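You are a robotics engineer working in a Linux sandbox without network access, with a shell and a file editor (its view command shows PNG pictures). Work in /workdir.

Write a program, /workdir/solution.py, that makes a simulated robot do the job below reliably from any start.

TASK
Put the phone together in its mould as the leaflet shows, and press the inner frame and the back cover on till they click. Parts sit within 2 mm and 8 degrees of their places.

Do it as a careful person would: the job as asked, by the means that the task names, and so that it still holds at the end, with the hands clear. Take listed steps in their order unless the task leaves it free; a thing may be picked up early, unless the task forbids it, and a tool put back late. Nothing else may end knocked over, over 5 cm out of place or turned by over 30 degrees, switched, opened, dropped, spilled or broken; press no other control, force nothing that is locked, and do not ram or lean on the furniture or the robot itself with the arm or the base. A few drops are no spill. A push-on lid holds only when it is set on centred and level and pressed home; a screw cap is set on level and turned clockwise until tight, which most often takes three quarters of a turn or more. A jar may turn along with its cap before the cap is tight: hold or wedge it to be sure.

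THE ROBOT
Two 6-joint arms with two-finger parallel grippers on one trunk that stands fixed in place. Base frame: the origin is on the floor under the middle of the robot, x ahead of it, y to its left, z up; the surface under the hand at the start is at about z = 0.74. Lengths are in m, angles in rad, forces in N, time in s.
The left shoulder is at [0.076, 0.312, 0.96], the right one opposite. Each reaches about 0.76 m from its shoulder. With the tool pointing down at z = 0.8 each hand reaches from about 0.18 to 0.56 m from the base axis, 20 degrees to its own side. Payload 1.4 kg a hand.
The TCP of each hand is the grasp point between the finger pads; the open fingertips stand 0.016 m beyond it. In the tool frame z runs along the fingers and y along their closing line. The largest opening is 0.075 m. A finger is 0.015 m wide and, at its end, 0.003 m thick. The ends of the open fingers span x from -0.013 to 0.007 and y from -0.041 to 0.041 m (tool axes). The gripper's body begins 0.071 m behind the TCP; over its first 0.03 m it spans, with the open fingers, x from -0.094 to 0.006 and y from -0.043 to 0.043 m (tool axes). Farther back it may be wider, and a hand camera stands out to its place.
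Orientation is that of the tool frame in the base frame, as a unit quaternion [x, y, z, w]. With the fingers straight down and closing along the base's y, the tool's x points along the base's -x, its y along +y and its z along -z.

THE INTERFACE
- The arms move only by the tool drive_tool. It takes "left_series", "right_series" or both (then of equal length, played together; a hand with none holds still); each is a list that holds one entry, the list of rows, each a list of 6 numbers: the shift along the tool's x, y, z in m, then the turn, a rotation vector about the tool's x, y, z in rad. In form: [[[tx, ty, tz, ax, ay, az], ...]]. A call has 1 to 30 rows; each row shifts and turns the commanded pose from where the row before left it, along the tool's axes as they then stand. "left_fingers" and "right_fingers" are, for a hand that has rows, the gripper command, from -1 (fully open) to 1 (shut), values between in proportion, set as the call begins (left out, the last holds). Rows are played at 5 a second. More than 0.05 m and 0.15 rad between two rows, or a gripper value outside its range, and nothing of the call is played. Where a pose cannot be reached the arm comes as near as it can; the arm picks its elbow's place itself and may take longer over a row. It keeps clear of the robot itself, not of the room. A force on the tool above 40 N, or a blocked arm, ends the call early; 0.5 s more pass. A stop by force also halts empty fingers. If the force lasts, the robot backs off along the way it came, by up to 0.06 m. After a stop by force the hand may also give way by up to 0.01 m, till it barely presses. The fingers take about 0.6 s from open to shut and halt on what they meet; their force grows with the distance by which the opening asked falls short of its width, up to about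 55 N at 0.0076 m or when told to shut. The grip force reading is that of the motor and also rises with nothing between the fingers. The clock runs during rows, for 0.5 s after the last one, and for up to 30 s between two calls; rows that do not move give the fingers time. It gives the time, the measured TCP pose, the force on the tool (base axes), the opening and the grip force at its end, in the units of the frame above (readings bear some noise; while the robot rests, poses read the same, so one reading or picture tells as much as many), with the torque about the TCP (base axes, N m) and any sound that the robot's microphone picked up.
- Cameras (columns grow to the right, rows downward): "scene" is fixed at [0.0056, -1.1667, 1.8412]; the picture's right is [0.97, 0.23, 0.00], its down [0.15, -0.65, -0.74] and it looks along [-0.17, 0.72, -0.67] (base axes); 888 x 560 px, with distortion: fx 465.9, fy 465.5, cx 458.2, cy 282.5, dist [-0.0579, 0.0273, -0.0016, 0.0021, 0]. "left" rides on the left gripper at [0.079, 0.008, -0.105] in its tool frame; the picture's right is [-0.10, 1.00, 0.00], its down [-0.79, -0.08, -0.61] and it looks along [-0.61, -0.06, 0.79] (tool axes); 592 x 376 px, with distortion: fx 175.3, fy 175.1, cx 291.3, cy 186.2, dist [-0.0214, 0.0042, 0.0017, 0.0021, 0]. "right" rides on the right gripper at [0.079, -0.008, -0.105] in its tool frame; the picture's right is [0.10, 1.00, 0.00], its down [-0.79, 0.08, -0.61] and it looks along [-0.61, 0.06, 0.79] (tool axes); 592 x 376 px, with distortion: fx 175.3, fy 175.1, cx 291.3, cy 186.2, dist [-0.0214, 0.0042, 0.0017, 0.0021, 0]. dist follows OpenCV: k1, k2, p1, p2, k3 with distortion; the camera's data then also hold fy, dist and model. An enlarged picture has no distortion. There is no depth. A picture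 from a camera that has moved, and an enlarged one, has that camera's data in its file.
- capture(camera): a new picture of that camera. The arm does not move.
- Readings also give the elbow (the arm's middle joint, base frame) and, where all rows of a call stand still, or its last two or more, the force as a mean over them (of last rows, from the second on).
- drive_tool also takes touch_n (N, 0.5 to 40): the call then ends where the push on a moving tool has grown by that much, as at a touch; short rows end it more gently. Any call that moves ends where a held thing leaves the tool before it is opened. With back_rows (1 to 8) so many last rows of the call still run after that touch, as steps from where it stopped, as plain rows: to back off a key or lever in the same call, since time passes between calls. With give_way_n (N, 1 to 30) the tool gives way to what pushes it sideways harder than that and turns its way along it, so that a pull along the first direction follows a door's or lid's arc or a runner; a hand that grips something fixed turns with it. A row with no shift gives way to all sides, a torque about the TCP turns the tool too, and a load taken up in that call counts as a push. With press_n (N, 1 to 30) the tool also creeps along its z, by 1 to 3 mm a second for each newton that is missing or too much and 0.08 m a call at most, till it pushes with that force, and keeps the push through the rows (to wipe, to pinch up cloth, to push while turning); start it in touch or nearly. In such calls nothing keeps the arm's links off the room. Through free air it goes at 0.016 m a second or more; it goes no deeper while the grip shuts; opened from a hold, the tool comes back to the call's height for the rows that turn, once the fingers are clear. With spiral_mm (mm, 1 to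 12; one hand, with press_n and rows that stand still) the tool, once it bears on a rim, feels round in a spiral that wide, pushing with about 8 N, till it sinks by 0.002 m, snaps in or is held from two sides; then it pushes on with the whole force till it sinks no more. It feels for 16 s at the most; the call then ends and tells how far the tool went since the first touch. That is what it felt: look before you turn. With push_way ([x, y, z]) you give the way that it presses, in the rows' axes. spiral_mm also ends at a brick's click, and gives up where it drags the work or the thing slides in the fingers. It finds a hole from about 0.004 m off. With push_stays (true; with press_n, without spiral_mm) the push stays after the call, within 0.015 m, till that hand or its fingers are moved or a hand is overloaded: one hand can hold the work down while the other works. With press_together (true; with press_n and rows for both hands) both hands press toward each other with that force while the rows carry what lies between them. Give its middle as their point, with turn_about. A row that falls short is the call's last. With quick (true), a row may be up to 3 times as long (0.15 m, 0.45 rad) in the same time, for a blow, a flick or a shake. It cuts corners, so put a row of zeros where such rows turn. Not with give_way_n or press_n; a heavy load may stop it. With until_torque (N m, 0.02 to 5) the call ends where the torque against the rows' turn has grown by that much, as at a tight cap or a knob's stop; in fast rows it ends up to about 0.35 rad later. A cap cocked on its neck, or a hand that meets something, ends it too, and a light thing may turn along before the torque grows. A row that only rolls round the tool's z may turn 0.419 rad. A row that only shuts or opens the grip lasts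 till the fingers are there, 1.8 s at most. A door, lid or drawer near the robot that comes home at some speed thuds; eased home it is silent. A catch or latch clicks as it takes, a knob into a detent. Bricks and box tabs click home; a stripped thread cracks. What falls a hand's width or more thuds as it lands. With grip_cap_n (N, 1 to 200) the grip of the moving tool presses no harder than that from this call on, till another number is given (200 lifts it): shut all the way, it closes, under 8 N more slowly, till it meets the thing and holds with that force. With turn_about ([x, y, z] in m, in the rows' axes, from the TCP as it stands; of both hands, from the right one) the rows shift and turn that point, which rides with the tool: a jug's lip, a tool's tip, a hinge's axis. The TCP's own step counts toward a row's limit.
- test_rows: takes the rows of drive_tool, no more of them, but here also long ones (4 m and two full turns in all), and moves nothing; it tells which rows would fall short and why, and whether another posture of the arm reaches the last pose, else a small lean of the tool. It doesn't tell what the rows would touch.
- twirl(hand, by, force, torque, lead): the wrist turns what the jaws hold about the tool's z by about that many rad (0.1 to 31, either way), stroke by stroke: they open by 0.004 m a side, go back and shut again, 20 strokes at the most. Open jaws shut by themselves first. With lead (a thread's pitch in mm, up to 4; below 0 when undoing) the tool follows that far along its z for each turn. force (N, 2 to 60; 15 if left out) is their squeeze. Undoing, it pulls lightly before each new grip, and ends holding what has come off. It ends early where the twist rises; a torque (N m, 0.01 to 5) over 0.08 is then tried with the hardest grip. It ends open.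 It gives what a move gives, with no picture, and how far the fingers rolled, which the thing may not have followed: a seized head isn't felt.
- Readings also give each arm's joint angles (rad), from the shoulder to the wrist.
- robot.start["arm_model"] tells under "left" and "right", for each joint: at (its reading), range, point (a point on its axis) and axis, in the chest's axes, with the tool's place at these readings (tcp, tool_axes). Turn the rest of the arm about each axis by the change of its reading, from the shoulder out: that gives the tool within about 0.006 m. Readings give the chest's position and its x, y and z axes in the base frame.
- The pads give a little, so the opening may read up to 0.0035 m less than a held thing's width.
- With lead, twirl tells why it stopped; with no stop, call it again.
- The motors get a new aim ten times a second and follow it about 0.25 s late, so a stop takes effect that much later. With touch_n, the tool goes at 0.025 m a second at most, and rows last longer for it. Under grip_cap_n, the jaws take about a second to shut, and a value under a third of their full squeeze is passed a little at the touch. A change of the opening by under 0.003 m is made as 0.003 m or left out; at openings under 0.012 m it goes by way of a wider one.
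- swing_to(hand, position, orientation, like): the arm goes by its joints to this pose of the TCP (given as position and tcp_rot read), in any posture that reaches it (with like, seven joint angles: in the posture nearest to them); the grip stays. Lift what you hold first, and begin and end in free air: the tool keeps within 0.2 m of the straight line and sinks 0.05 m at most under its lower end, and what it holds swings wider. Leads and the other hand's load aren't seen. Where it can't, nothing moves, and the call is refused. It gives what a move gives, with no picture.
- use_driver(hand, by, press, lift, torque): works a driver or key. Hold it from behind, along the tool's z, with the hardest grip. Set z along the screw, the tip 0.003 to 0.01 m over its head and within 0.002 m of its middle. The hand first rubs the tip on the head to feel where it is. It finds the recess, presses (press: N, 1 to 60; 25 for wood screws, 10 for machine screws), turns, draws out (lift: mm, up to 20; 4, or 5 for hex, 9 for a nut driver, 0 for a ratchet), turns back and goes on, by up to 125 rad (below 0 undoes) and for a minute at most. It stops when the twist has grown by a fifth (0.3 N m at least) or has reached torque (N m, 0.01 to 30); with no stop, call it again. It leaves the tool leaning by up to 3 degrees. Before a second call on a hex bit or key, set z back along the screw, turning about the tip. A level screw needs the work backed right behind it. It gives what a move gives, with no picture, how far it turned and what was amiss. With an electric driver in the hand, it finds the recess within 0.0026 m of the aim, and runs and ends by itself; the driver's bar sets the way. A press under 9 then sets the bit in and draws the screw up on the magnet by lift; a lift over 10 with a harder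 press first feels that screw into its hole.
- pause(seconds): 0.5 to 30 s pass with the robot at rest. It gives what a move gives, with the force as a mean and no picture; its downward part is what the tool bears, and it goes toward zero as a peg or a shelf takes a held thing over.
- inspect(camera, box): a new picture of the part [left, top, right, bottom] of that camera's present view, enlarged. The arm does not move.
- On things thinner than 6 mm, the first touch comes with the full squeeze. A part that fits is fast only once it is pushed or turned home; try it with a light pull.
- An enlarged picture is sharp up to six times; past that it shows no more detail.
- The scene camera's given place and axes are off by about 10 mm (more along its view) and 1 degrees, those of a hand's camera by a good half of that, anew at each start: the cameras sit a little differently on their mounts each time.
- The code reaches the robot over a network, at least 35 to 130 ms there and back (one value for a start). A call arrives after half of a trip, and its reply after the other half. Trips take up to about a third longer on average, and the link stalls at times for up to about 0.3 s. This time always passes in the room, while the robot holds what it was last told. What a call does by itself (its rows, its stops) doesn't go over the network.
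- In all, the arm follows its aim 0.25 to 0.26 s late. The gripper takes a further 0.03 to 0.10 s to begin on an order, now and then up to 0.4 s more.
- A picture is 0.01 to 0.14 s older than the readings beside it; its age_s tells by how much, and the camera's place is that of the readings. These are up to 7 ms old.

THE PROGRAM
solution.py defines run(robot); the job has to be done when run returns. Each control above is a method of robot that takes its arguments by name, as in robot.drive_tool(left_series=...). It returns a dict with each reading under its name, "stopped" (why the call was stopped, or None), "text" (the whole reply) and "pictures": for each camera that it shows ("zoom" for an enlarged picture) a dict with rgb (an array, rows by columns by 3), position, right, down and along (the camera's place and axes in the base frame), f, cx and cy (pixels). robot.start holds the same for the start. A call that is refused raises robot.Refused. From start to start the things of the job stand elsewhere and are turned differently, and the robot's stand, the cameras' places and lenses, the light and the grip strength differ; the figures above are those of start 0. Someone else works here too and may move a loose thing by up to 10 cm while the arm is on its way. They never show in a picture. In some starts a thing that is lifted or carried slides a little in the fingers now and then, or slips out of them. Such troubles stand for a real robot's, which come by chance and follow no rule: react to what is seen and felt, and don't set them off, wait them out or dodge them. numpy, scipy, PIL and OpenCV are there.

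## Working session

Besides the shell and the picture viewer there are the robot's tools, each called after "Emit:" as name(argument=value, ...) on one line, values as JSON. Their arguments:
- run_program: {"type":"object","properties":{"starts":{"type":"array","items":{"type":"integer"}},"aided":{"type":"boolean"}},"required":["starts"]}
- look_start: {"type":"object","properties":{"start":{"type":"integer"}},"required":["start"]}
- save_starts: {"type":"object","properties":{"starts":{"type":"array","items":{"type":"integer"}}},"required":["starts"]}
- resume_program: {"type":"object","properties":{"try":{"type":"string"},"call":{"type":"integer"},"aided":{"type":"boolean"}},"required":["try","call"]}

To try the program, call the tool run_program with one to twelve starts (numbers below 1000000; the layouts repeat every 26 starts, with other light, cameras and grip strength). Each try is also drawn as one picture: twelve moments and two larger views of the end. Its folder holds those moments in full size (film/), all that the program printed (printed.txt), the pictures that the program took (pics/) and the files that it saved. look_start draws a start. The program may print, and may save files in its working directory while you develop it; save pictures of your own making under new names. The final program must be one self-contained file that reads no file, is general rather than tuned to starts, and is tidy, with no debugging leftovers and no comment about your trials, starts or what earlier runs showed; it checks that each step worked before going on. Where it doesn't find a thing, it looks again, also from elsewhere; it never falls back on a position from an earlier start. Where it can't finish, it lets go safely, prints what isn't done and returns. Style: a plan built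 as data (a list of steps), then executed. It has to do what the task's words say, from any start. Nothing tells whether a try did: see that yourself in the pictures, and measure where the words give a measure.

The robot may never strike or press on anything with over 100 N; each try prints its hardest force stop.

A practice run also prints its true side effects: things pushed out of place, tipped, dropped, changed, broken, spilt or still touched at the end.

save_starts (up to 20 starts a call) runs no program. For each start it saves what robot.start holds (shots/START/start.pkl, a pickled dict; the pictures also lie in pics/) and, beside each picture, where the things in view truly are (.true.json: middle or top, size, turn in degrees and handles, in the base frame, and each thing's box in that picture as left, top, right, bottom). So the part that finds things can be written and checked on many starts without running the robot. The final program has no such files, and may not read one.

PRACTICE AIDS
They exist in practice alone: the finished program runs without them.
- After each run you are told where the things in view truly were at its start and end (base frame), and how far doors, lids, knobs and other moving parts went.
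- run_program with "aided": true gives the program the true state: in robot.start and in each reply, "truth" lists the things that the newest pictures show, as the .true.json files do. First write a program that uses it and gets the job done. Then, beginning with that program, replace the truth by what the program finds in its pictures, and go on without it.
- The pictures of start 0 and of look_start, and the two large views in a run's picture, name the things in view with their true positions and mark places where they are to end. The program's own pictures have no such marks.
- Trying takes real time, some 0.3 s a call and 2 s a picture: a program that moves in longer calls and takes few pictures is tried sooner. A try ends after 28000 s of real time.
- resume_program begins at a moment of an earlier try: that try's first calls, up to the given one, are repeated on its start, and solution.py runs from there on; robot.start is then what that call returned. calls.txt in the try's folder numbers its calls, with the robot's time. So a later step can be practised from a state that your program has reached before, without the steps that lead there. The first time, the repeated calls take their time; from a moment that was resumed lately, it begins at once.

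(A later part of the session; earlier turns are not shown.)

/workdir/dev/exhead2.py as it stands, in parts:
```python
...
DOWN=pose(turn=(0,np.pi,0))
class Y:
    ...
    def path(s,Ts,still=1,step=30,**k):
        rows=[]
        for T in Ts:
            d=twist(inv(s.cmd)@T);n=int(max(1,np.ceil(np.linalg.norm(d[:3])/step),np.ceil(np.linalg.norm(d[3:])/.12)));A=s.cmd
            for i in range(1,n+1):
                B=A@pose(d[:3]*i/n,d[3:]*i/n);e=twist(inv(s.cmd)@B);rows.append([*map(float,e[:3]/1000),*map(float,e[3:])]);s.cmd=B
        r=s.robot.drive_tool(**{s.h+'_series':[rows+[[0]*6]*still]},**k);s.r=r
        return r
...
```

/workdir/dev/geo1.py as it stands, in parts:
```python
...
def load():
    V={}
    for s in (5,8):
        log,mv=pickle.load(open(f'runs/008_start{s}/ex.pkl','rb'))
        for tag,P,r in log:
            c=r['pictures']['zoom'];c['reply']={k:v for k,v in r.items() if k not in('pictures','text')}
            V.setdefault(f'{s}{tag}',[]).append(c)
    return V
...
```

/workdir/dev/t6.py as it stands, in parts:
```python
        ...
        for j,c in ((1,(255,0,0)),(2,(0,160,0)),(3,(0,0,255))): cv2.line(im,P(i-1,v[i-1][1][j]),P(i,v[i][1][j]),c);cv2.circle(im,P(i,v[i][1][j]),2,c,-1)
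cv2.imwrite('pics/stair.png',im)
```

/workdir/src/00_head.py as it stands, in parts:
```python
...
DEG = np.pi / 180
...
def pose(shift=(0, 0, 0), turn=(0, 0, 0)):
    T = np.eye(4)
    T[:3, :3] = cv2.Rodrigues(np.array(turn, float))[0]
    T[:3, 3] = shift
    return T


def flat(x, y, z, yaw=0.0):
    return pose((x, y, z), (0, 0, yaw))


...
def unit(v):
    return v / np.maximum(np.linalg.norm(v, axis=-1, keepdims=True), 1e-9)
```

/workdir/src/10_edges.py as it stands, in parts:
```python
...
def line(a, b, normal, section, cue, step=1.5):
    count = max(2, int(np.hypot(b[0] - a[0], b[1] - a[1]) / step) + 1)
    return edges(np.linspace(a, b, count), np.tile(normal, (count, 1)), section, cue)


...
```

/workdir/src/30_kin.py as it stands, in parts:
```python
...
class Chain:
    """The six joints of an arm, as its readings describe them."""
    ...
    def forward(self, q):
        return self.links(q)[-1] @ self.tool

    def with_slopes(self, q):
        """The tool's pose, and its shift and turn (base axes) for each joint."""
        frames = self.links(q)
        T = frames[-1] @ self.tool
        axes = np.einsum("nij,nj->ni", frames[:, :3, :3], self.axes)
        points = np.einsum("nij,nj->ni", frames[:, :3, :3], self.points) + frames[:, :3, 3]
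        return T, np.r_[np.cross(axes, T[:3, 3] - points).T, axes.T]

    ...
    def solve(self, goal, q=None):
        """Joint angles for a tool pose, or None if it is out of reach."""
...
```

View /workdir/pics/parts_a.png

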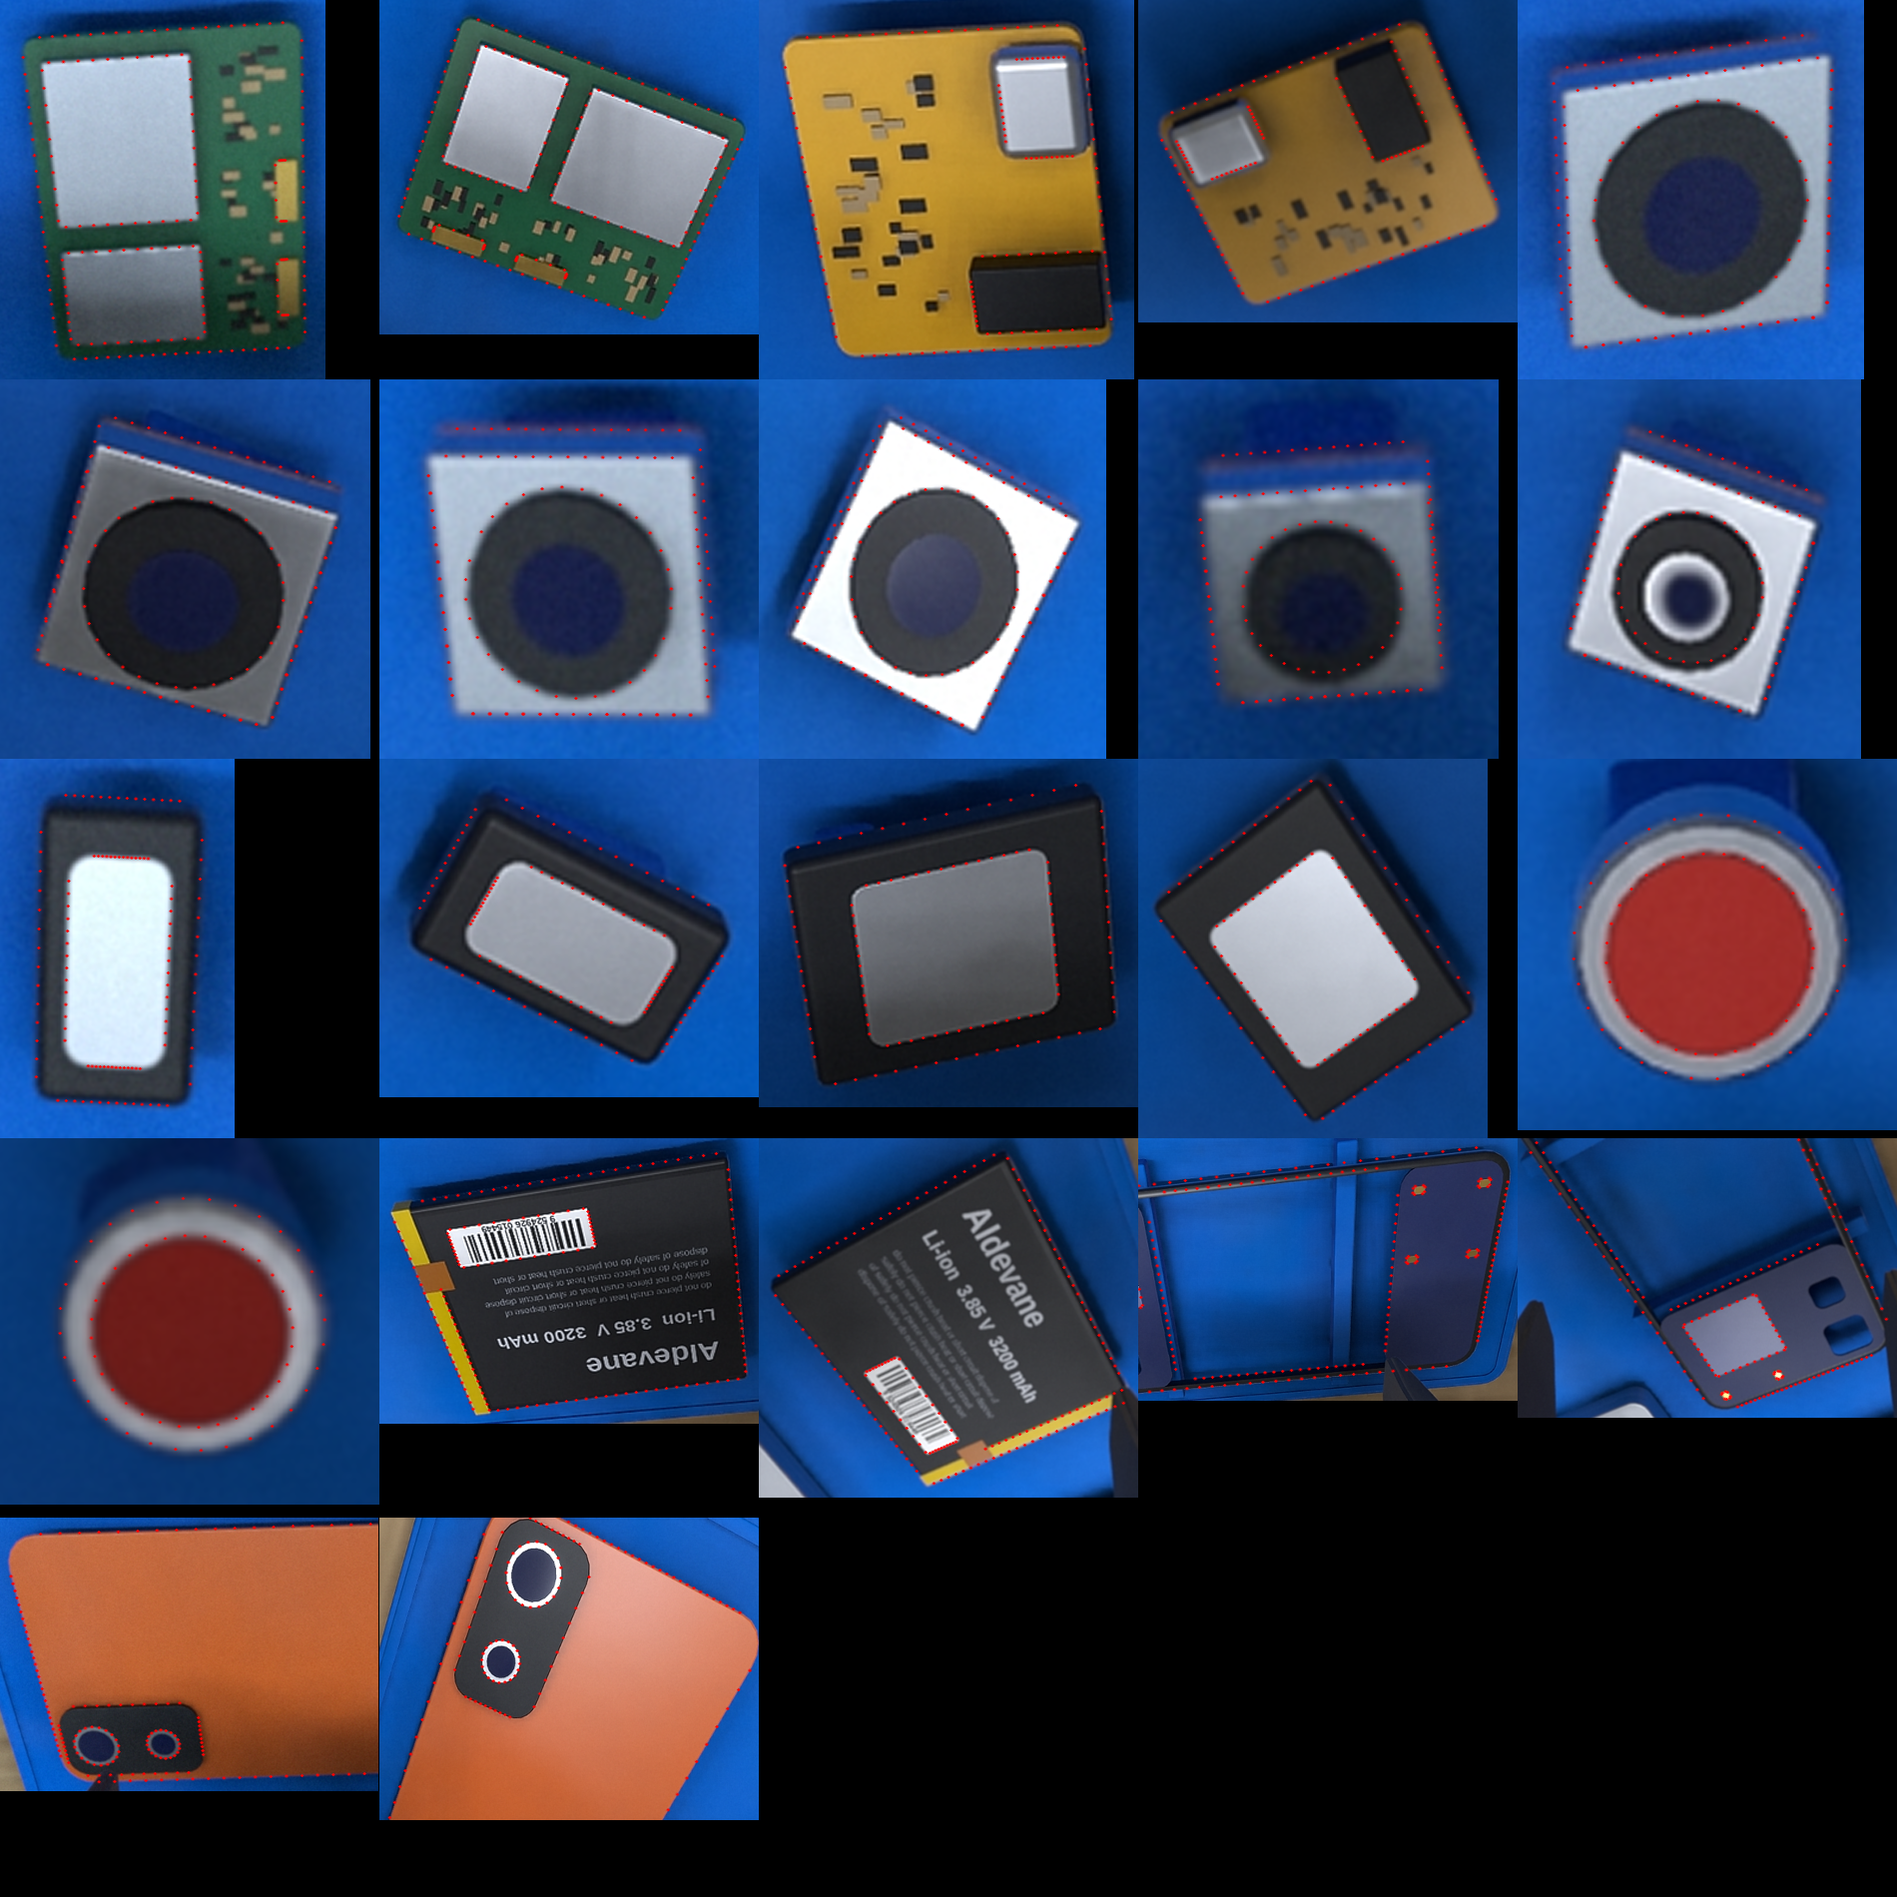

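```bash
cd /workdir; cat > dev/ex_a.py <<'E'
def run(robot):
    y=Y(robot,'right');log=[];E=np.eye(6)*DEG
    def rec(tag,q,r): log.append((tag,q.copy(),{k:v for k,v in r.items() if k not in('pictures','text')}))
    def go(tag,q): rec(tag,q,y.path([y.ch.forward(q)],still=0))
    for T in (flat(380,-120,835)@DOWN,flat(480,-20,835,-0.0)@pose(turn=(0,-.25,0))@DOWN):
        q0=y.ch.solve(T);go('go',q0)
        for a in (2,-1.6,1.3,-1.1,.9,-.7,.5,0): go('dither',q0+a*np.array([.5,1,.7,.8,.6,.5])*DEG)
        for j,d in enumerate((.35,.9,.5,.7,.55)):
            for s in(1,-1):
                base=np.array(y.r['right_joint angles'])[y.ch.JOINTS][j]
                for u in(.5,.8,1.1,1.4):
                    q=q0.copy();q[j]=base+s*u*d*DEG;go(f'set {j}',q);y.r=robot.pause(seconds=5);rec(f'wait {j}',q,y.r)
            go('back',q0)
    pickle.dump(log,open('ex.pkl','wb'))
E
cat src/00_head.py src/10_edges.py src/20_models.py src/30_kin.py dev/exhead2.py dev/ex_a.py > solution.py
```

```text
(no output)
```

Emit:
run_program(starts=[5,8])

```text
start 5: the program ran to its end; ended at 530 s after 188 calls; force stops 0; side effects: none; picture: runs/012_start5/film.png
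truly, at the start (base frame, m): green logic board middle [0.338, -0.165, 0.752], turned -87.0 degrees; yellow charging board middle [0.338, 0.125, 0.752], turned -94.0 degrees; large rear camera middle [0.398, -0.155, 0.753], turned -84.0 degrees; small rear camera middle [0.398, -0.215, 0.753], turned -92.0 degrees; tiny selfie camera middle [0.353, -0.22, 0.752], turned -87.0 degrees; earpiece middle [0.313, -0.22, 0.752], turned -94.0 degrees; loudspeaker middle [0.338, 0.185, 0.752], turned -84.0 degrees; vibration motor middle [0.398, 0.125, 0.752], turned -92.0 degrees; slim battery middle [0.501, -0.015, 0.752], turned -87.0 degrees; dark blue inner frame middle [0.498, 0.133, 0.752], turned -90.0 degrees; orange back cover middle [0.498, -0.163, 0.752], turned -90.0 degrees; stripped phone chassis middle [0.393, -0.015, 0.755], turned -90.0 degrees; aluminium phone mould middle [0.393, -0.015, 0.753], turned -90.0 degrees; blue parts mat middle [0.413, -0.015, 0.745], turned -90.0 degrees; phone leaflet middle [0.673, 0.044, 0.873], turned -91.0 degrees
truly, at the end (base frame, m): green logic board middle [0.338, -0.165, 0.752], turned -87.0 degrees; yellow charging board middle [0.338, 0.125, 0.752], turned -94.0 degrees; large rear camera middle [0.398, -0.155, 0.753], turned -84.0 degrees; small rear camera middle [0.398, -0.215, 0.753], turned -92.0 degrees; tiny selfie camera middle [0.353, -0.22, 0.752], turned -87.0 degrees; loudspeaker middle [0.338, 0.185, 0.752], turned -84.0 degrees; vibration motor middle [0.398, 0.125, 0.752], turned -92.0 degrees; slim battery middle [0.501, -0.015, 0.752], turned -87.0 degrees; dark blue inner frame middle [0.498, 0.133, 0.752], turned -90.0 degrees; orange back cover middle [0.498, -0.163, 0.752], turned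 -90.0 degrees; blue parts mat middle [0.413, -0.015, 0.745], turned -90.0 degrees; stripped phone chassis middle [0.393, -0.015, 0.755], turned -90.0 degrees; aluminium phone mould middle [0.393, -0.015, 0.753], turned -90.0 degrees; phone leaflet middle [0.673, 0.044, 0.873], turned -91.0 degrees

start 8: the program ran to its end; ended at 548 s after 188 calls; force stops 0; side effects: none; picture: runs/012_start8/film.png
truly, at the start (base frame, m): green logic board middle [0.338, -0.165, 0.752], turned -87.0 degrees; yellow charging board middle [0.338, 0.125, 0.752], turned -94.0 degrees; large rear camera middle [0.398, -0.155, 0.753], turned -84.0 degrees; small rear camera middle [0.398, -0.215, 0.753], turned -92.0 degrees; tiny selfie camera middle [0.353, -0.22, 0.752], turned -87.0 degrees; earpiece middle [0.313, -0.22, 0.752], turned -94.0 degrees; loudspeaker middle [0.338, 0.185, 0.752], turned -84.0 degrees; vibration motor middle [0.398, 0.125, 0.752], turned -92.0 degrees; slim battery middle [0.501, -0.015, 0.752], turned -87.0 degrees; dark blue inner frame middle [0.498, 0.133, 0.752], turned -90.0 degrees; orange back cover middle [0.498, -0.163, 0.752], turned -90.0 degrees; stripped phone chassis middle [0.393, -0.015, 0.755], turned -90.0 degrees; aluminium phone mould middle [0.393, -0.015, 0.753], turned -90.0 degrees; blue parts mat middle [0.413, -0.015, 0.745], turned -90.0 degrees
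truly, at the end (base frame, m): green logic board middle [0.338, -0.165, 0.752], turned -87.0 degrees; yellow charging board middle [0.338, 0.125, 0.752], turned -94.0 degrees; large rear camera middle [0.398, -0.155, 0.753], turned -84.0 degrees; small rear camera middle [0.398, -0.215, 0.753], turned -92.0 degrees; earpiece middle [0.313, -0.22, 0.752], turned -94.0 degrees; loudspeaker middle [0.338, 0.185, 0.752], turned -84.0 degrees; vibration motor middle [0.398, 0.125, 0.752], turned -92.0 degrees; slim battery middle [0.501, -0.015, 0.752], turned -87.0 degrees; dark blue inner frame middle [0.498, 0.133, 0.752], turned -90.0 degrees; orange back cover middle [0.498, -0.163, 0.752], turned -90.0 degrees; blue parts mat middle [0.413, -0.015, 0.745], turned -90.0 degrees; stripped phone chassis middle [0.393, -0.015, 0.755], turned -90.0 degrees; aluminium phone mould middle [0.393, -0.015, 0.753], turned -90.0 degrees; phone leaflet middle [0.687, 0.072, 0.873], turned -90.0 degrees
```

```bash
cd /workdir; ls runs; cat > dev/t7.py <<'E'
from common import *
for s in '58':
  log=pickle.load(open(glob.glob(f'runs/012_start{s}/ex.pkl')[0],'rb'))
  st=pickle.load(open(f'shots/{s}/start.pkl','rb'));ch=Chain(st,'right');n=0
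  for k,(tag,q,r) in enumerate(log):
    if tag=='go': print('posture',q,'end',log[-1][2]['time_s'])
    if tag=='dither' and log[k+1][0]!='dither': print('after dither',(np.array(r['right_joint angles'])[ch.JOINTS]-q)/DEG)
    if tag.startswith('wait'):
        j=int(tag[5]);J=ch.with_slopes(q)[1][:3,j]*DEG;p=lambda i:1000*np.array(log[i][2]['right_position'])
        off=(q-np.array(log[k-2][2]['right_joint angles'])[ch.JOINTS])[j]/DEG
        if n%8==0: print(f'J{j+1} {np.linalg.norm(J):.1f}mm/deg',end=' ')
        print('%5.2f:%4.1f,%4.1f'%(off,(p(k-1)-p(k-2))@unit(J),(p(k)-p(k-1))@unit(J)),end=' |');n+=1
        if n%8==0: print()
E
python3 dev/t7.py
```

```text
002_start1
004_start0
005_start0
006_start4
007_start4
008_start5
008_start8
009_start5
010_start5
011_start5
012_start5
012_start8
posture [0.46 0.62 1.59 0.93 1.57 0.46] end 529.7
after dither [ 0.08  0.22  0.07  0.19  0.02 -0.15]
J1 6.4mm/deg  0.17: 0.6, 0.1 | 0.28: 0.1, 0.1 | 0.27: 0.5, 0.0 | 0.32: 0.0, 0.3 |-0.17:-2.2, 0.4 |-0.11:-0.2,-0.0 |-0.10:-0.5,-0.1 |-0.20: 0.0,-0.0 |
J2 6.4mm/deg  0.45: 0.5, 0.2 | 0.72: 0.1, 0.5 | 0.93: 2.9,-0.2 | 0.69:-0.0, 0.3 |-0.45:-0.6, 0.1 |-0.61:-0.0,-0.3 |-0.88:-0.4,-0.1 |-1.09:-0.6,-0.2 |
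J3 6.8mm/deg  0.25:-0.0, 0.1 | 0.40: 0.4, 0.3 | 0.44: 0.7,-0.3 | 0.59:-0.7, 0.5 |-0.25:-0.2,-0.3 |-0.29: 0.1,-0.4 |-0.44:-0.9,-0.5 |-0.41:-2.0,-1.1 |
J4 4.3mm/deg  0.35: 0.5,-0.0 | 0.50: 0.0, 0.1 | 0.71: 0.9,-0.3 | 0.69:-0.1, 0.3 |-0.35:-0.7, 0.1 |-0.33: 0.1,-0.2 |-0.54:-1.8, 0.2 |-0.35: 0.2,-0.3 |
J5 2.9mm/deg  0.27:-0.1, 0.0 | 0.33: 0.5, 0.0 | 0.49: 0.3,-0.0 | 0.37: 0.1, 0.0 |-0.27:-0.7,-0.2 |-0.33: 0.1,-0.0 |-0.38: 0.0, 0.0 |-0.54: 0.0, 0.0 |
posture [0.59 0.98 0.93 1.01 1.71 0.57] end 529.7
after dither [-0.04  0.25 -0.65  0.39 -0.06 -0.01]
J1 8.8mm/deg  0.18: 0.8, 0.0 | 0.17:-1.0, 1.3 | 0.27: 0.4, 0.1 | 0.26: 0.3, 0.1 |-0.18:-2.3,-0.0 |-0.05:-0.1,-0.3 |-0.16:-0.1,-0.3 |-0.20:-0.4,-0.3 |
J2 8.7mm/deg  0.45: 3.3,-0.2 | 0.61: 0.1, 0.1 | 0.82: 0.4, 0.2 | 1.09: 3.1, 0.4 |-0.45:-2.6, 0.3 |-0.72:-0.1,-0.1 |-0.93:-0.2,-0.4 |-1.20:-0.5,-0.2 |
J3 6.6mm/deg  0.25: 0.1, 0.2 | 0.40: 0.2,-0.4 | 0.55: 0.1, 0.2 | 0.59: 0.9,-0.4 |-0.25:-1.9,-0.5 | 0.00:-4.6,-0.7 | 0.65:-0.1, 0.5 | 0.22: 0.1,-0.0 |
J4 4.3mm/deg  0.35:-1.1, 0.1 |-0.53: 0.0,-0.0 |-0.32: 1.3, 0.1 | 0.01:-0.0, 0.3 |-0.35:-1.1,-0.1 |-0.73: 0.0,-0.2 |-0.94:-0.3, 0.1 |-0.98:-0.9, 0.2 |
J5 2.9mm/deg  0.27:-0.0,-0.0 | 0.44: 0.4,-0.0 | 0.49: 0.0, 0.0 | 0.66: 0.7,-0.1 |-0.27:-0.8, 0.3 |-0.15: 0.0,-0.0 |-0.32:-0.7,-0.0 |-0.48: 0.0,-0.0 |
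posture [0.46 0.62 1.59 0.93 1.57 0.46] end 548.0
after dither [-0.13  0.13  0.13 -0.18  0.01 -0.01]
J1 6.4mm/deg  0.17: 0.5,-0.0 | 0.17: 0.4, 0.0 | 0.16: 0.6, 0.0 | 0.15: 0.2, 0.1 |-0.17:-1.0, 0.3 |-0.17:-0.7, 0.3 |-0.16: 0.0, 0.0 |-0.26:-1.2, 0.1 |
J2 6.4mm/deg  0.45: 0.3, 0.0 | 0.61:-0.0, 0.3 | 0.88: 1.6, 0.1 | 0.86: 0.0, 0.8 |-0.45:-0.4,-0.4 |-0.72:-0.2,-0.1 |-0.88:-0.0,-0.5 |-1.15: 0.4,-1.0 |
J3 6.8mm/deg  0.25:-0.1, 0.2 | 0.40: 0.0, 0.4 | 0.44: 1.0, 0.3 | 0.41: 1.4, 0.0 |-0.25:-0.8, 0.2 |-0.29:-0.1,-0.5 |-0.32:-2.4,-0.4 |-0.07:-1.2,-0.3 |
J4 4.2mm/deg  0.35: 0.8, 0.4 | 0.56: 2.0,-0.2 | 0.31:-0.2, 0.4 | 0.58: 0.9, 0.3 |-0.35:-0.4, 0.0 |-0.56: 0.0,-0.2 |-0.77:-0.1,-0.1 |-0.87:-1.5,-0.2 |
J5 2.9mm/deg  0.27:-0.5, 0.0 | 0.44: 0.2, 0.1 | 0.49: 0.2, 0.1 | 0.37: 0.0,-0.0 |-0.27:-0.5,-0.0 |-0.33:-0.2,-0.0 |-0.38: 0.0,-0.6 |-0.54: 0.0, 0.0 |
posture [0.59 0.98 0.93 1.02 1.71 0.57] end 548.0
after dither [ 0.32  0.37 -0.84  0.7   0.11  0.12]
J1 8.8mm/deg  0.18: 0.4, 0.2 | 0.28: 0.5, 0.4 | 0.33: 0.4, 0.3 | 0.32: 0.3, 0.3 |-0.18:-0.9, 0.0 |-0.17:-0.7, 0.0 |-0.16:-0.9, 0.1 |-0.20:-0.1,-0.1 |
J2 8.7mm/deg  0.45: 0.9, 0.1 | 0.72: 1.0,-0.1 | 0.70: 1.2,-0.0 | 0.86: 0.1, 0.2 |-0.45:-1.6, 0.2 |-0.61:-0.3, 0.0 |-0.88: 0.1,-0.5 |-1.15:-0.2,-0.2 |
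J3 6.6mm/deg  0.25: 4.0,-0.6 |-0.17:-0.1,-0.3 |-0.02:-2.0,-0.6 | 0.99:-0.2, 0.2 |-0.25:-1.7,-0.4 |-0.29:-0.0,-0.7 |-0.32:-3.0,-0.6 | 0.22:-0.5, 0.0 |
J4 4.3mm/deg  0.35: 0.3,-0.4 | 0.50: 0.1, 0.1 | 0.71: 0.2, 0.2 | 0.92: 2.6, 0.1 |-0.35: 0.2,-0.4 |-0.56:-0.0,-0.4 |-0.77:-0.7, 0.0 |-0.81:-0.5, 0.4 |
J5 2.9mm/deg  0.27: 0.7, 0.5 | 0.44:-0.4, 0.0 | 0.55: 0.6, 0.0 | 0.71:-0.6, 1.3 |-0.27:-1.5, 1.4 |-0.27:-0.4, 0.0 |-0.43:-0.0, 0.0 |-0.48: 0.0, 0.0 |
```

```bash
cd /workdir; cat > dev/t8.py <<'E'
from common import *
s='8'
log=pickle.load(open(f'runs/012_start{s}/ex.pkl','rb'))
st=pickle.load(open(f'shots/{s}/start.pkl','rb'));ch=Chain(st,'right')
q0=log[94][1];T0=ch.forward(q0)
for k,(tag,q,r) in enumerate(log):
    if 94<=k<104 or 126<k<165:
        print(k,tag,'cmd',((q-q0)/DEG)[1:4],'read',((np.array(r['right_joint angles'])[ch.JOINTS]-q0)/DEG),(1000*np.array(r['right_position'])-T0[:3,3]),r['right_force'],round(r['time_s']-log[k-1][2]['time_s'],1),[x for x in r if 'reach' in x or 'short' in x])
E
python3 dev/t8.py
```

```text
94 go cmd [0. 0. 0.] read [-0.31 -0.38 -0.55  0.18 -0.47 -0.16] [2.7 0.2 5.6] [8.7, 4.2, 1.0] 1.9 []
95 dither cmd [2.  1.4 1.6] read [0.89 1.05 1.34 1.1  0.85 0.92] [-14.6  -2.4 -14.5] [6.3, 3.3, 1.5] 0.8 []
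96 dither cmd [-1.6  -1.12 -1.28] read [-0.42 -0.44 -0.15 -0.51 -0.69 -0.16] [3.7 0.9 5. ] [-6.9, -3.9, -2.9] 1.1 []
97 dither cmd [1.3  0.91 1.04] read [0.38 0.14 0.08 0.87 0.51 0.52] [-4.5 -0.4 -1.2] [1.2, 1.4, 3.5] 1.0 []
98 dither cmd [-1.1  -0.77 -0.88] read [-0.02  0.37 -1.01  0.18 -0.29 -0.16] [2.7 2.  2.4] [-9.1, -4.7, -1.8] 1.1 []
99 dither cmd [0.9  0.63 0.72] read [0.32 0.25 0.65 0.18 0.45 0.41] [-4.6 -0.9 -4.5] [5.8, 2.7, 1.5] 1.0 []
100 dither cmd [-0.7  -0.49 -0.56] read [-0.02  0.37 -0.84  0.3   0.05 -0.05] [1.4 1.2 1.3] [-9.3, -6.5, -2.6] 0.9 []
101 dither cmd [0.5  0.35 0.4 ] read [ 0.21  0.25 -0.73  0.7   0.05  0.01] [-0.6  1.2  1.6] [8.0, 4.9, 1.1] 0.8 []
102 dither cmd [0. 0. 0.] read [ 0.32  0.37 -0.84  0.7   0.11  0.12] [-0.8  1.7  1.3] [1.3, 0.4, 0.9] 0.9 []
103 set 0 cmd [0. 0. 0.] read [ 0.32  0.25 -0.84  0.7   0.11  0.01] [-1.1  2.   1.6] [3.9, 1.6, 0.9] 0.8 []
127 wait 1 cmd [1.51 0.   0.  ] read [ 0.09  0.77 -0.04  0.12  0.05 -0.05] [-1.6 -0.4 -5.2] [-4.3, -1.9, 0.0] 5.6 []
128 set 1 cmd [0.32 0.   0.  ] read [-0.02  0.65 -0.33  0.41 -0.06  0.01] [-1.5 -0.3 -3.6] [4.1, 4.6, -0.4] 0.9 []
129 wait 1 cmd [0.32 0.   0.  ] read [-0.02  0.65 -0.33  0.41 -0.06 -0.05] [-1.5 -0.6 -3.8] [0.2, 0.5, -0.6] 5.6 []
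130 set 1 cmd [0.05 0.   0.  ] read [ 0.09  0.65 -0.21  0.3   0.05  0.01] [-1.3 -0.3 -3.6] [2.3, 1.9, -0.2] 0.9 []
131 wait 1 cmd [0.05 0.   0.  ] read [ 0.09  0.65 -0.21  0.3   0.05 -0.05] [-1.3 -0.4 -3.6] [2.6, 1.2, -1.2] 5.6 []
132 set 1 cmd [-0.22  0.    0.  ] read [-0.02  0.65 -0.33  0.41  0.05 -0.05] [-1.1 -0.5 -3.7] [-6.5, -3.7, -2.4] 0.9 []
133 wait 1 cmd [-0.22  0.    0.  ] read [ 0.09  0.65 -0.33  0.3   0.05 -0.05] [-1.1 -0.2 -3.2] [0.6, 0.6, -0.5] 5.6 []
134 set 1 cmd [-0.49  0.    0.  ] read [ 0.09  0.65 -0.44  0.41  0.05 -0.05] [-1.  -0.1 -3. ] [-1.3, -0.9, -0.7] 0.9 []
135 wait 1 cmd [-0.49  0.    0.  ] read [ 0.09  0.54 -0.44  0.41  0.05 -0.05] [-0.8  0.  -2.8] [-0.7, 0.0, -1.0] 5.6 []
136 back cmd [0. 0. 0.] read [-0.02  0.42 -0.04  0.12  0.05 -0.05] [-1.3 -0.5 -3.6] [13.2, 8.3, 0.2] 0.9 []
137 set 2 cmd [0.   0.21 0.  ] read [-0.02  0.54  0.65 -0.22  0.05 -0.05] [-2.6 -2.4 -7.2] [-7.0, -3.9, -2.1] 0.9 []
138 wait 2 cmd [0.   0.21 0.  ] read [-0.02  0.54  0.53 -0.22  0.05 -0.05] [-2.5 -1.9 -6.7] [0.0, 0.7, -1.5] 5.7 []
139 set 2 cmd [0.   0.36 0.  ] read [-0.02  0.54  0.53 -0.22  0.05 -0.05] [-2.4 -1.9 -6.7] [-0.8, 0.5, -1.2] 0.8 []
140 wait 2 cmd [0.   0.36 0.  ] read [-0.02  0.42  0.53 -0.22  0.05 -0.05] [-2.6 -1.5 -6.3] [-0.6, 0.0, -1.4] 5.7 []
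141 set 2 cmd [0.   0.51 0.  ] read [ 0.09  0.65 -0.33  0.7   0.05  0.01] [-2.8 -1.3 -3.4] [-11.3, -7.0, -1.9] 1.0 []
142 wait 2 cmd [0.   0.51 0.  ] read [-0.02  0.54 -0.33  0.7   0.05 -0.05] [-2.3 -1.3 -2.9] [-3.4, -2.1, -1.0] 5.7 []
143 set 2 cmd [0.   0.66 0.  ] read [-0.02  0.54 -0.33  0.7   0.05 -0.05] [-2.3 -1.2 -2.7] [1.7, 2.1, -0.6] 0.8 []
144 wait 2 cmd [0.   0.66 0.  ] read [-0.02  0.54 -0.21  0.7   0.05 -0.05] [-2.4 -1.3 -2.9] [1.0, 1.4, 1.0] 5.6 []
145 set 2 cmd [ 0.   -0.46  0.  ] read [ 0.09  0.54 -0.33  0.18  0.05 -0.05] [-0.7  0.1 -2.7] [-1.3, -0.7, -0.4] 0.9 []
146 wait 2 cmd [ 0.   -0.46  0.  ] read [ 0.09  0.42 -0.33  0.18  0.05 -0.05] [-0.5  0.2 -2.3] [0.6, 0.8, -0.3] 5.7 []
147 set 2 cmd [ 0.   -0.61  0.  ] read [-0.02  0.54 -0.33  0.18  0.05 -0.05] [-0.3  0.  -2.3] [-1.4, -0.6, -0.9] 0.9 []
148 wait 2 cmd [ 0.   -0.61  0.  ] read [-0.02  0.54 -0.44  0.18  0.05 -0.05] [ 0.1  0.3 -1.8] [-1.7, -0.8, -1.3] 5.6 []
149 set 2 cmd [ 0.   -0.76  0.  ] read [-0.02  0.54 -1.13  0.41  0.05 -0.05] [2.  1.2 0.3] [-7.4, -4.6, -2.5] 0.9 []
150 wait 2 cmd [ 0.   -0.76  0.  ] read [-0.02  0.54 -1.13  0.41  0.05 -0.05] [2.3 1.4 0.8] [-4.6, -2.5, -1.0] 5.6 []
151 set 2 cmd [ 0.   -0.91  0.  ] read [-0.02  0.42 -1.01  0.18  0.05 -0.05] [2.7 1.6 1. ] [2.4, 2.3, 0.0] 0.9 []
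152 wait 2 cmd [ 0.   -0.91  0.  ] read [-0.02  0.42 -1.01  0.18  0.05 -0.05] [2.7 1.6 1. ] [2.3, 2.6, -1.0] 5.6 []
153 back cmd [0. 0. 0.] read [-0.02  0.37  0.13  0.12  0.05 -0.05] [-1.5 -1.3 -3.4] [-11.0, -6.9, -1.1] 1.0 []
154 set 3 cmd [0.   0.   0.47] read [-0.02  0.37  0.13  0.18  0.05 -0.05] [-2.1 -0.9 -2.9] [-3.8, -1.4, -1.3] 0.9 []
155 wait 3 cmd [0.   0.   0.47] read [-0.02  0.37  0.08  0.18  0.05 -0.05] [-1.8 -0.7 -2.6] [-3.2, -2.1, -1.3] 5.6 []
156 set 3 cmd [0.   0.   0.68] read [-0.02  0.25  0.13  0.18  0.05 -0.05] [-1.7 -1.  -2.4] [1.6, 0.3, -0.2] 0.9 []
157 wait 3 cmd [0.   0.   0.68] read [-0.02  0.25  0.13  0.18  0.05 -0.05] [-1.8 -1.1 -2.4] [1.7, 0.3, 0.2] 5.6 []
158 set 3 cmd [0.   0.   0.89] read [-0.02  0.14  0.25  0.18  0.05 -0.05] [-2.1 -1.  -2.4] [6.0, 4.1, -0.2] 0.8 []
159 wait 3 cmd [0.   0.   0.89] read [-0.02  0.14  0.25  0.18  0.05 -0.05] [-2.3 -1.1 -2.5] [3.9, 2.8, 0.1] 5.7 []
160 set 3 cmd [0.  0.  1.1] read [-0.08  0.25 -0.15  1.27  0.05 -0.05] [-4.  -3.4 -0.9] [5.0, 3.0, 0.3] 0.8 []
161 wait 3 cmd [0.  0.  1.1] read [-0.02  0.25 -0.21  1.27  0.05 -0.05] [-4.2 -3.2 -1. ] [-0.1, -0.3, -0.6] 5.6 []
162 set 3 cmd [0.   0.   0.92] read [-0.02  0.37 -0.21  1.38  0.05 -0.05] [-4.6 -3.  -1.3] [-9.8, -6.8, -1.5] 0.9 []
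163 wait 3 cmd [0.   0.   0.92] read [-0.02  0.25 -0.33  1.27  0.05 -0.05] [-4.2 -2.9 -0.9] [-3.0, -2.2, -0.6] 5.6 []
164 set 3 cmd [0.   0.   0.71] read [-0.02  0.25 -0.33  1.27  0.05 -0.05] [-4.2 -2.9 -0.8] [-3.2, -1.6, -0.9] 0.9 []
```

```bash
cd /workdir; cat > dev/ex_a.py <<'E'
def run(robot):
    y=Y(robot,'right');log=[];E=np.eye(6)*DEG
    def rec(tag,q,r): log.append((tag,q.copy(),{k:v for k,v in r.items() if k not in('pictures','text')}))
    def go(tag,q,n=1):
        a=log[-1][1] if log else q
        rec(tag,q,y.path([y.ch.forward(a+(q-a)*(k+1)/n) for k in range(n)],still=0))
    def sw(tag,q):
        T=y.ch.forward(q);y.cmd=T
        rec(tag,q,robot.swing_to(hand='right',position=list(T[:3,3]/1000),orientation=list(Rotation.from_matrix(T[:3,:3]).as_quat())))
    T=flat(480,-20,835,-0.0)@pose(turn=(0,-.25,0))@DOWN
    q0=y.ch.solve(T);go('go',q0)
    tri=[1,2,3,4,3,2,1,0,-1,-2,-1,0]
    for name,mv in(('row',go),('swing',sw),('slow',lambda t,q:go(t,q,6))):
        for d in tri: mv(name+' J1',q0+.15*d*E[0])
        for d in tri: mv(name+' J6',q0+.5*d*E[5])
        for d in tri+tri: mv(name+' J3',q0+.2*d*E[2])
        for d in tri: mv(name+' J2',q0+.4*d*E[1])
    pickle.dump(log,open('ex.pkl','wb'))
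E
cat src/00_head.py src/10_edges.py src/20_models.py src/30_kin.py dev/exhead2.py dev/ex_a.py > solution.py
```

```text
(no output)
```

Emit:
run_program(starts=[8])

```text
start 8: the program ran to its end; ended at 218 s after 181 calls; force stops 0; side effects: none; picture: runs/013_start8/film.png
truly, at the start (base frame, m): green logic board middle [0.338, -0.165, 0.752], turned -87.0 degrees; yellow charging board middle [0.338, 0.125, 0.752], turned -94.0 degrees; large rear camera middle [0.398, -0.155, 0.753], turned -84.0 degrees; small rear camera middle [0.398, -0.215, 0.753], turned -92.0 degrees; tiny selfie camera middle [0.353, -0.22, 0.752], turned -87.0 degrees; earpiece middle [0.313, -0.22, 0.752], turned -94.0 degrees; loudspeaker middle [0.338, 0.185, 0.752], turned -84.0 degrees; vibration motor middle [0.398, 0.125, 0.752], turned -92.0 degrees; slim battery middle [0.501, -0.015, 0.752], turned -87.0 degrees; dark blue inner frame middle [0.498, 0.133, 0.752], turned -90.0 degrees; orange back cover middle [0.498, -0.163, 0.752], turned -90.0 degrees; stripped phone chassis middle [0.393, -0.015, 0.755], turned -90.0 degrees; aluminium phone mould middle [0.393, -0.015, 0.753], turned -90.0 degrees; blue parts mat middle [0.413, -0.015, 0.745], turned -90.0 degrees
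truly, at the end (base frame, m): green logic board middle [0.338, -0.165, 0.752], turned -87.0 degrees; yellow charging board middle [0.338, 0.125, 0.752], turned -94.0 degrees; large rear camera middle [0.398, -0.155, 0.753], turned -84.0 degrees; small rear camera middle [0.398, -0.215, 0.753], turned -92.0 degrees; earpiece middle [0.313, -0.22, 0.752], turned -94.0 degrees; loudspeaker middle [0.338, 0.185, 0.752], turned -84.0 degrees; vibration motor middle [0.398, 0.125, 0.752], turned -92.0 degrees; slim battery middle [0.501, -0.015, 0.752], turned -87.0 degrees; dark blue inner frame middle [0.498, 0.133, 0.752], turned -90.0 degrees; orange back cover middle [0.498, -0.163, 0.752], turned -90.0 degrees; blue parts mat middle [0.413, -0.015, 0.745], turned -90.0 degrees; stripped phone chassis middle [0.393, -0.015, 0.755], turned -90.0 degrees; aluminium phone mould middle [0.393, -0.015, 0.753], turned -90.0 degrees; phone leaflet middle [0.687, 0.072, 0.873], turned -90.0 degrees
```

```bash
cd /workdir; cat > dev/t9.py <<'E'
from common import *
log=pickle.load(open(sys.argv[1],'rb'))
st=pickle.load(open(f'shots/8/start.pkl','rb'));ch=Chain(st,'right');q0=log[0][1]
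im=np.full((1000,1850,3),255,np.uint8);last=''
def P(i,a): return (int(10+i*10),int(500-a*220))
for a in (-2,-1,0,1,2): cv2.line(im,P(0,a),P(183,a),(200,200,200))
C=[(0,0,0),(255,0,0),(0,160,0),(0,0,255)]
for i in range(1,len(log)):
    if log[i][0]!=last: last=log[i][0];cv2.putText(im,last,P(i,2.1),0,.5,(0,0,0));cv2.line(im,P(i-.5,2),P(i-.5,-2),(200,200,200))
    a,b=((np.array(log[k][2]['right_joint angles'])[ch.JOINTS]-q0)/DEG for k in(i-1,i));c,d=((log[k][1]-q0)/DEG for k in(i-1,i))
    for j in range(4):
        cv2.line(im,P(i-1,a[j]),P(i,b[j]),C[j],2);cv2.line(im,P(i-1,c[j]),P(i,d[j]),tuple(150+x*105//255 for x in C[j]),1)
cv2.imwrite('pics/stair.png',im)
E
python3 dev/t9.py runs/013_start8/ex.pkl
```

```text
(no output)
```

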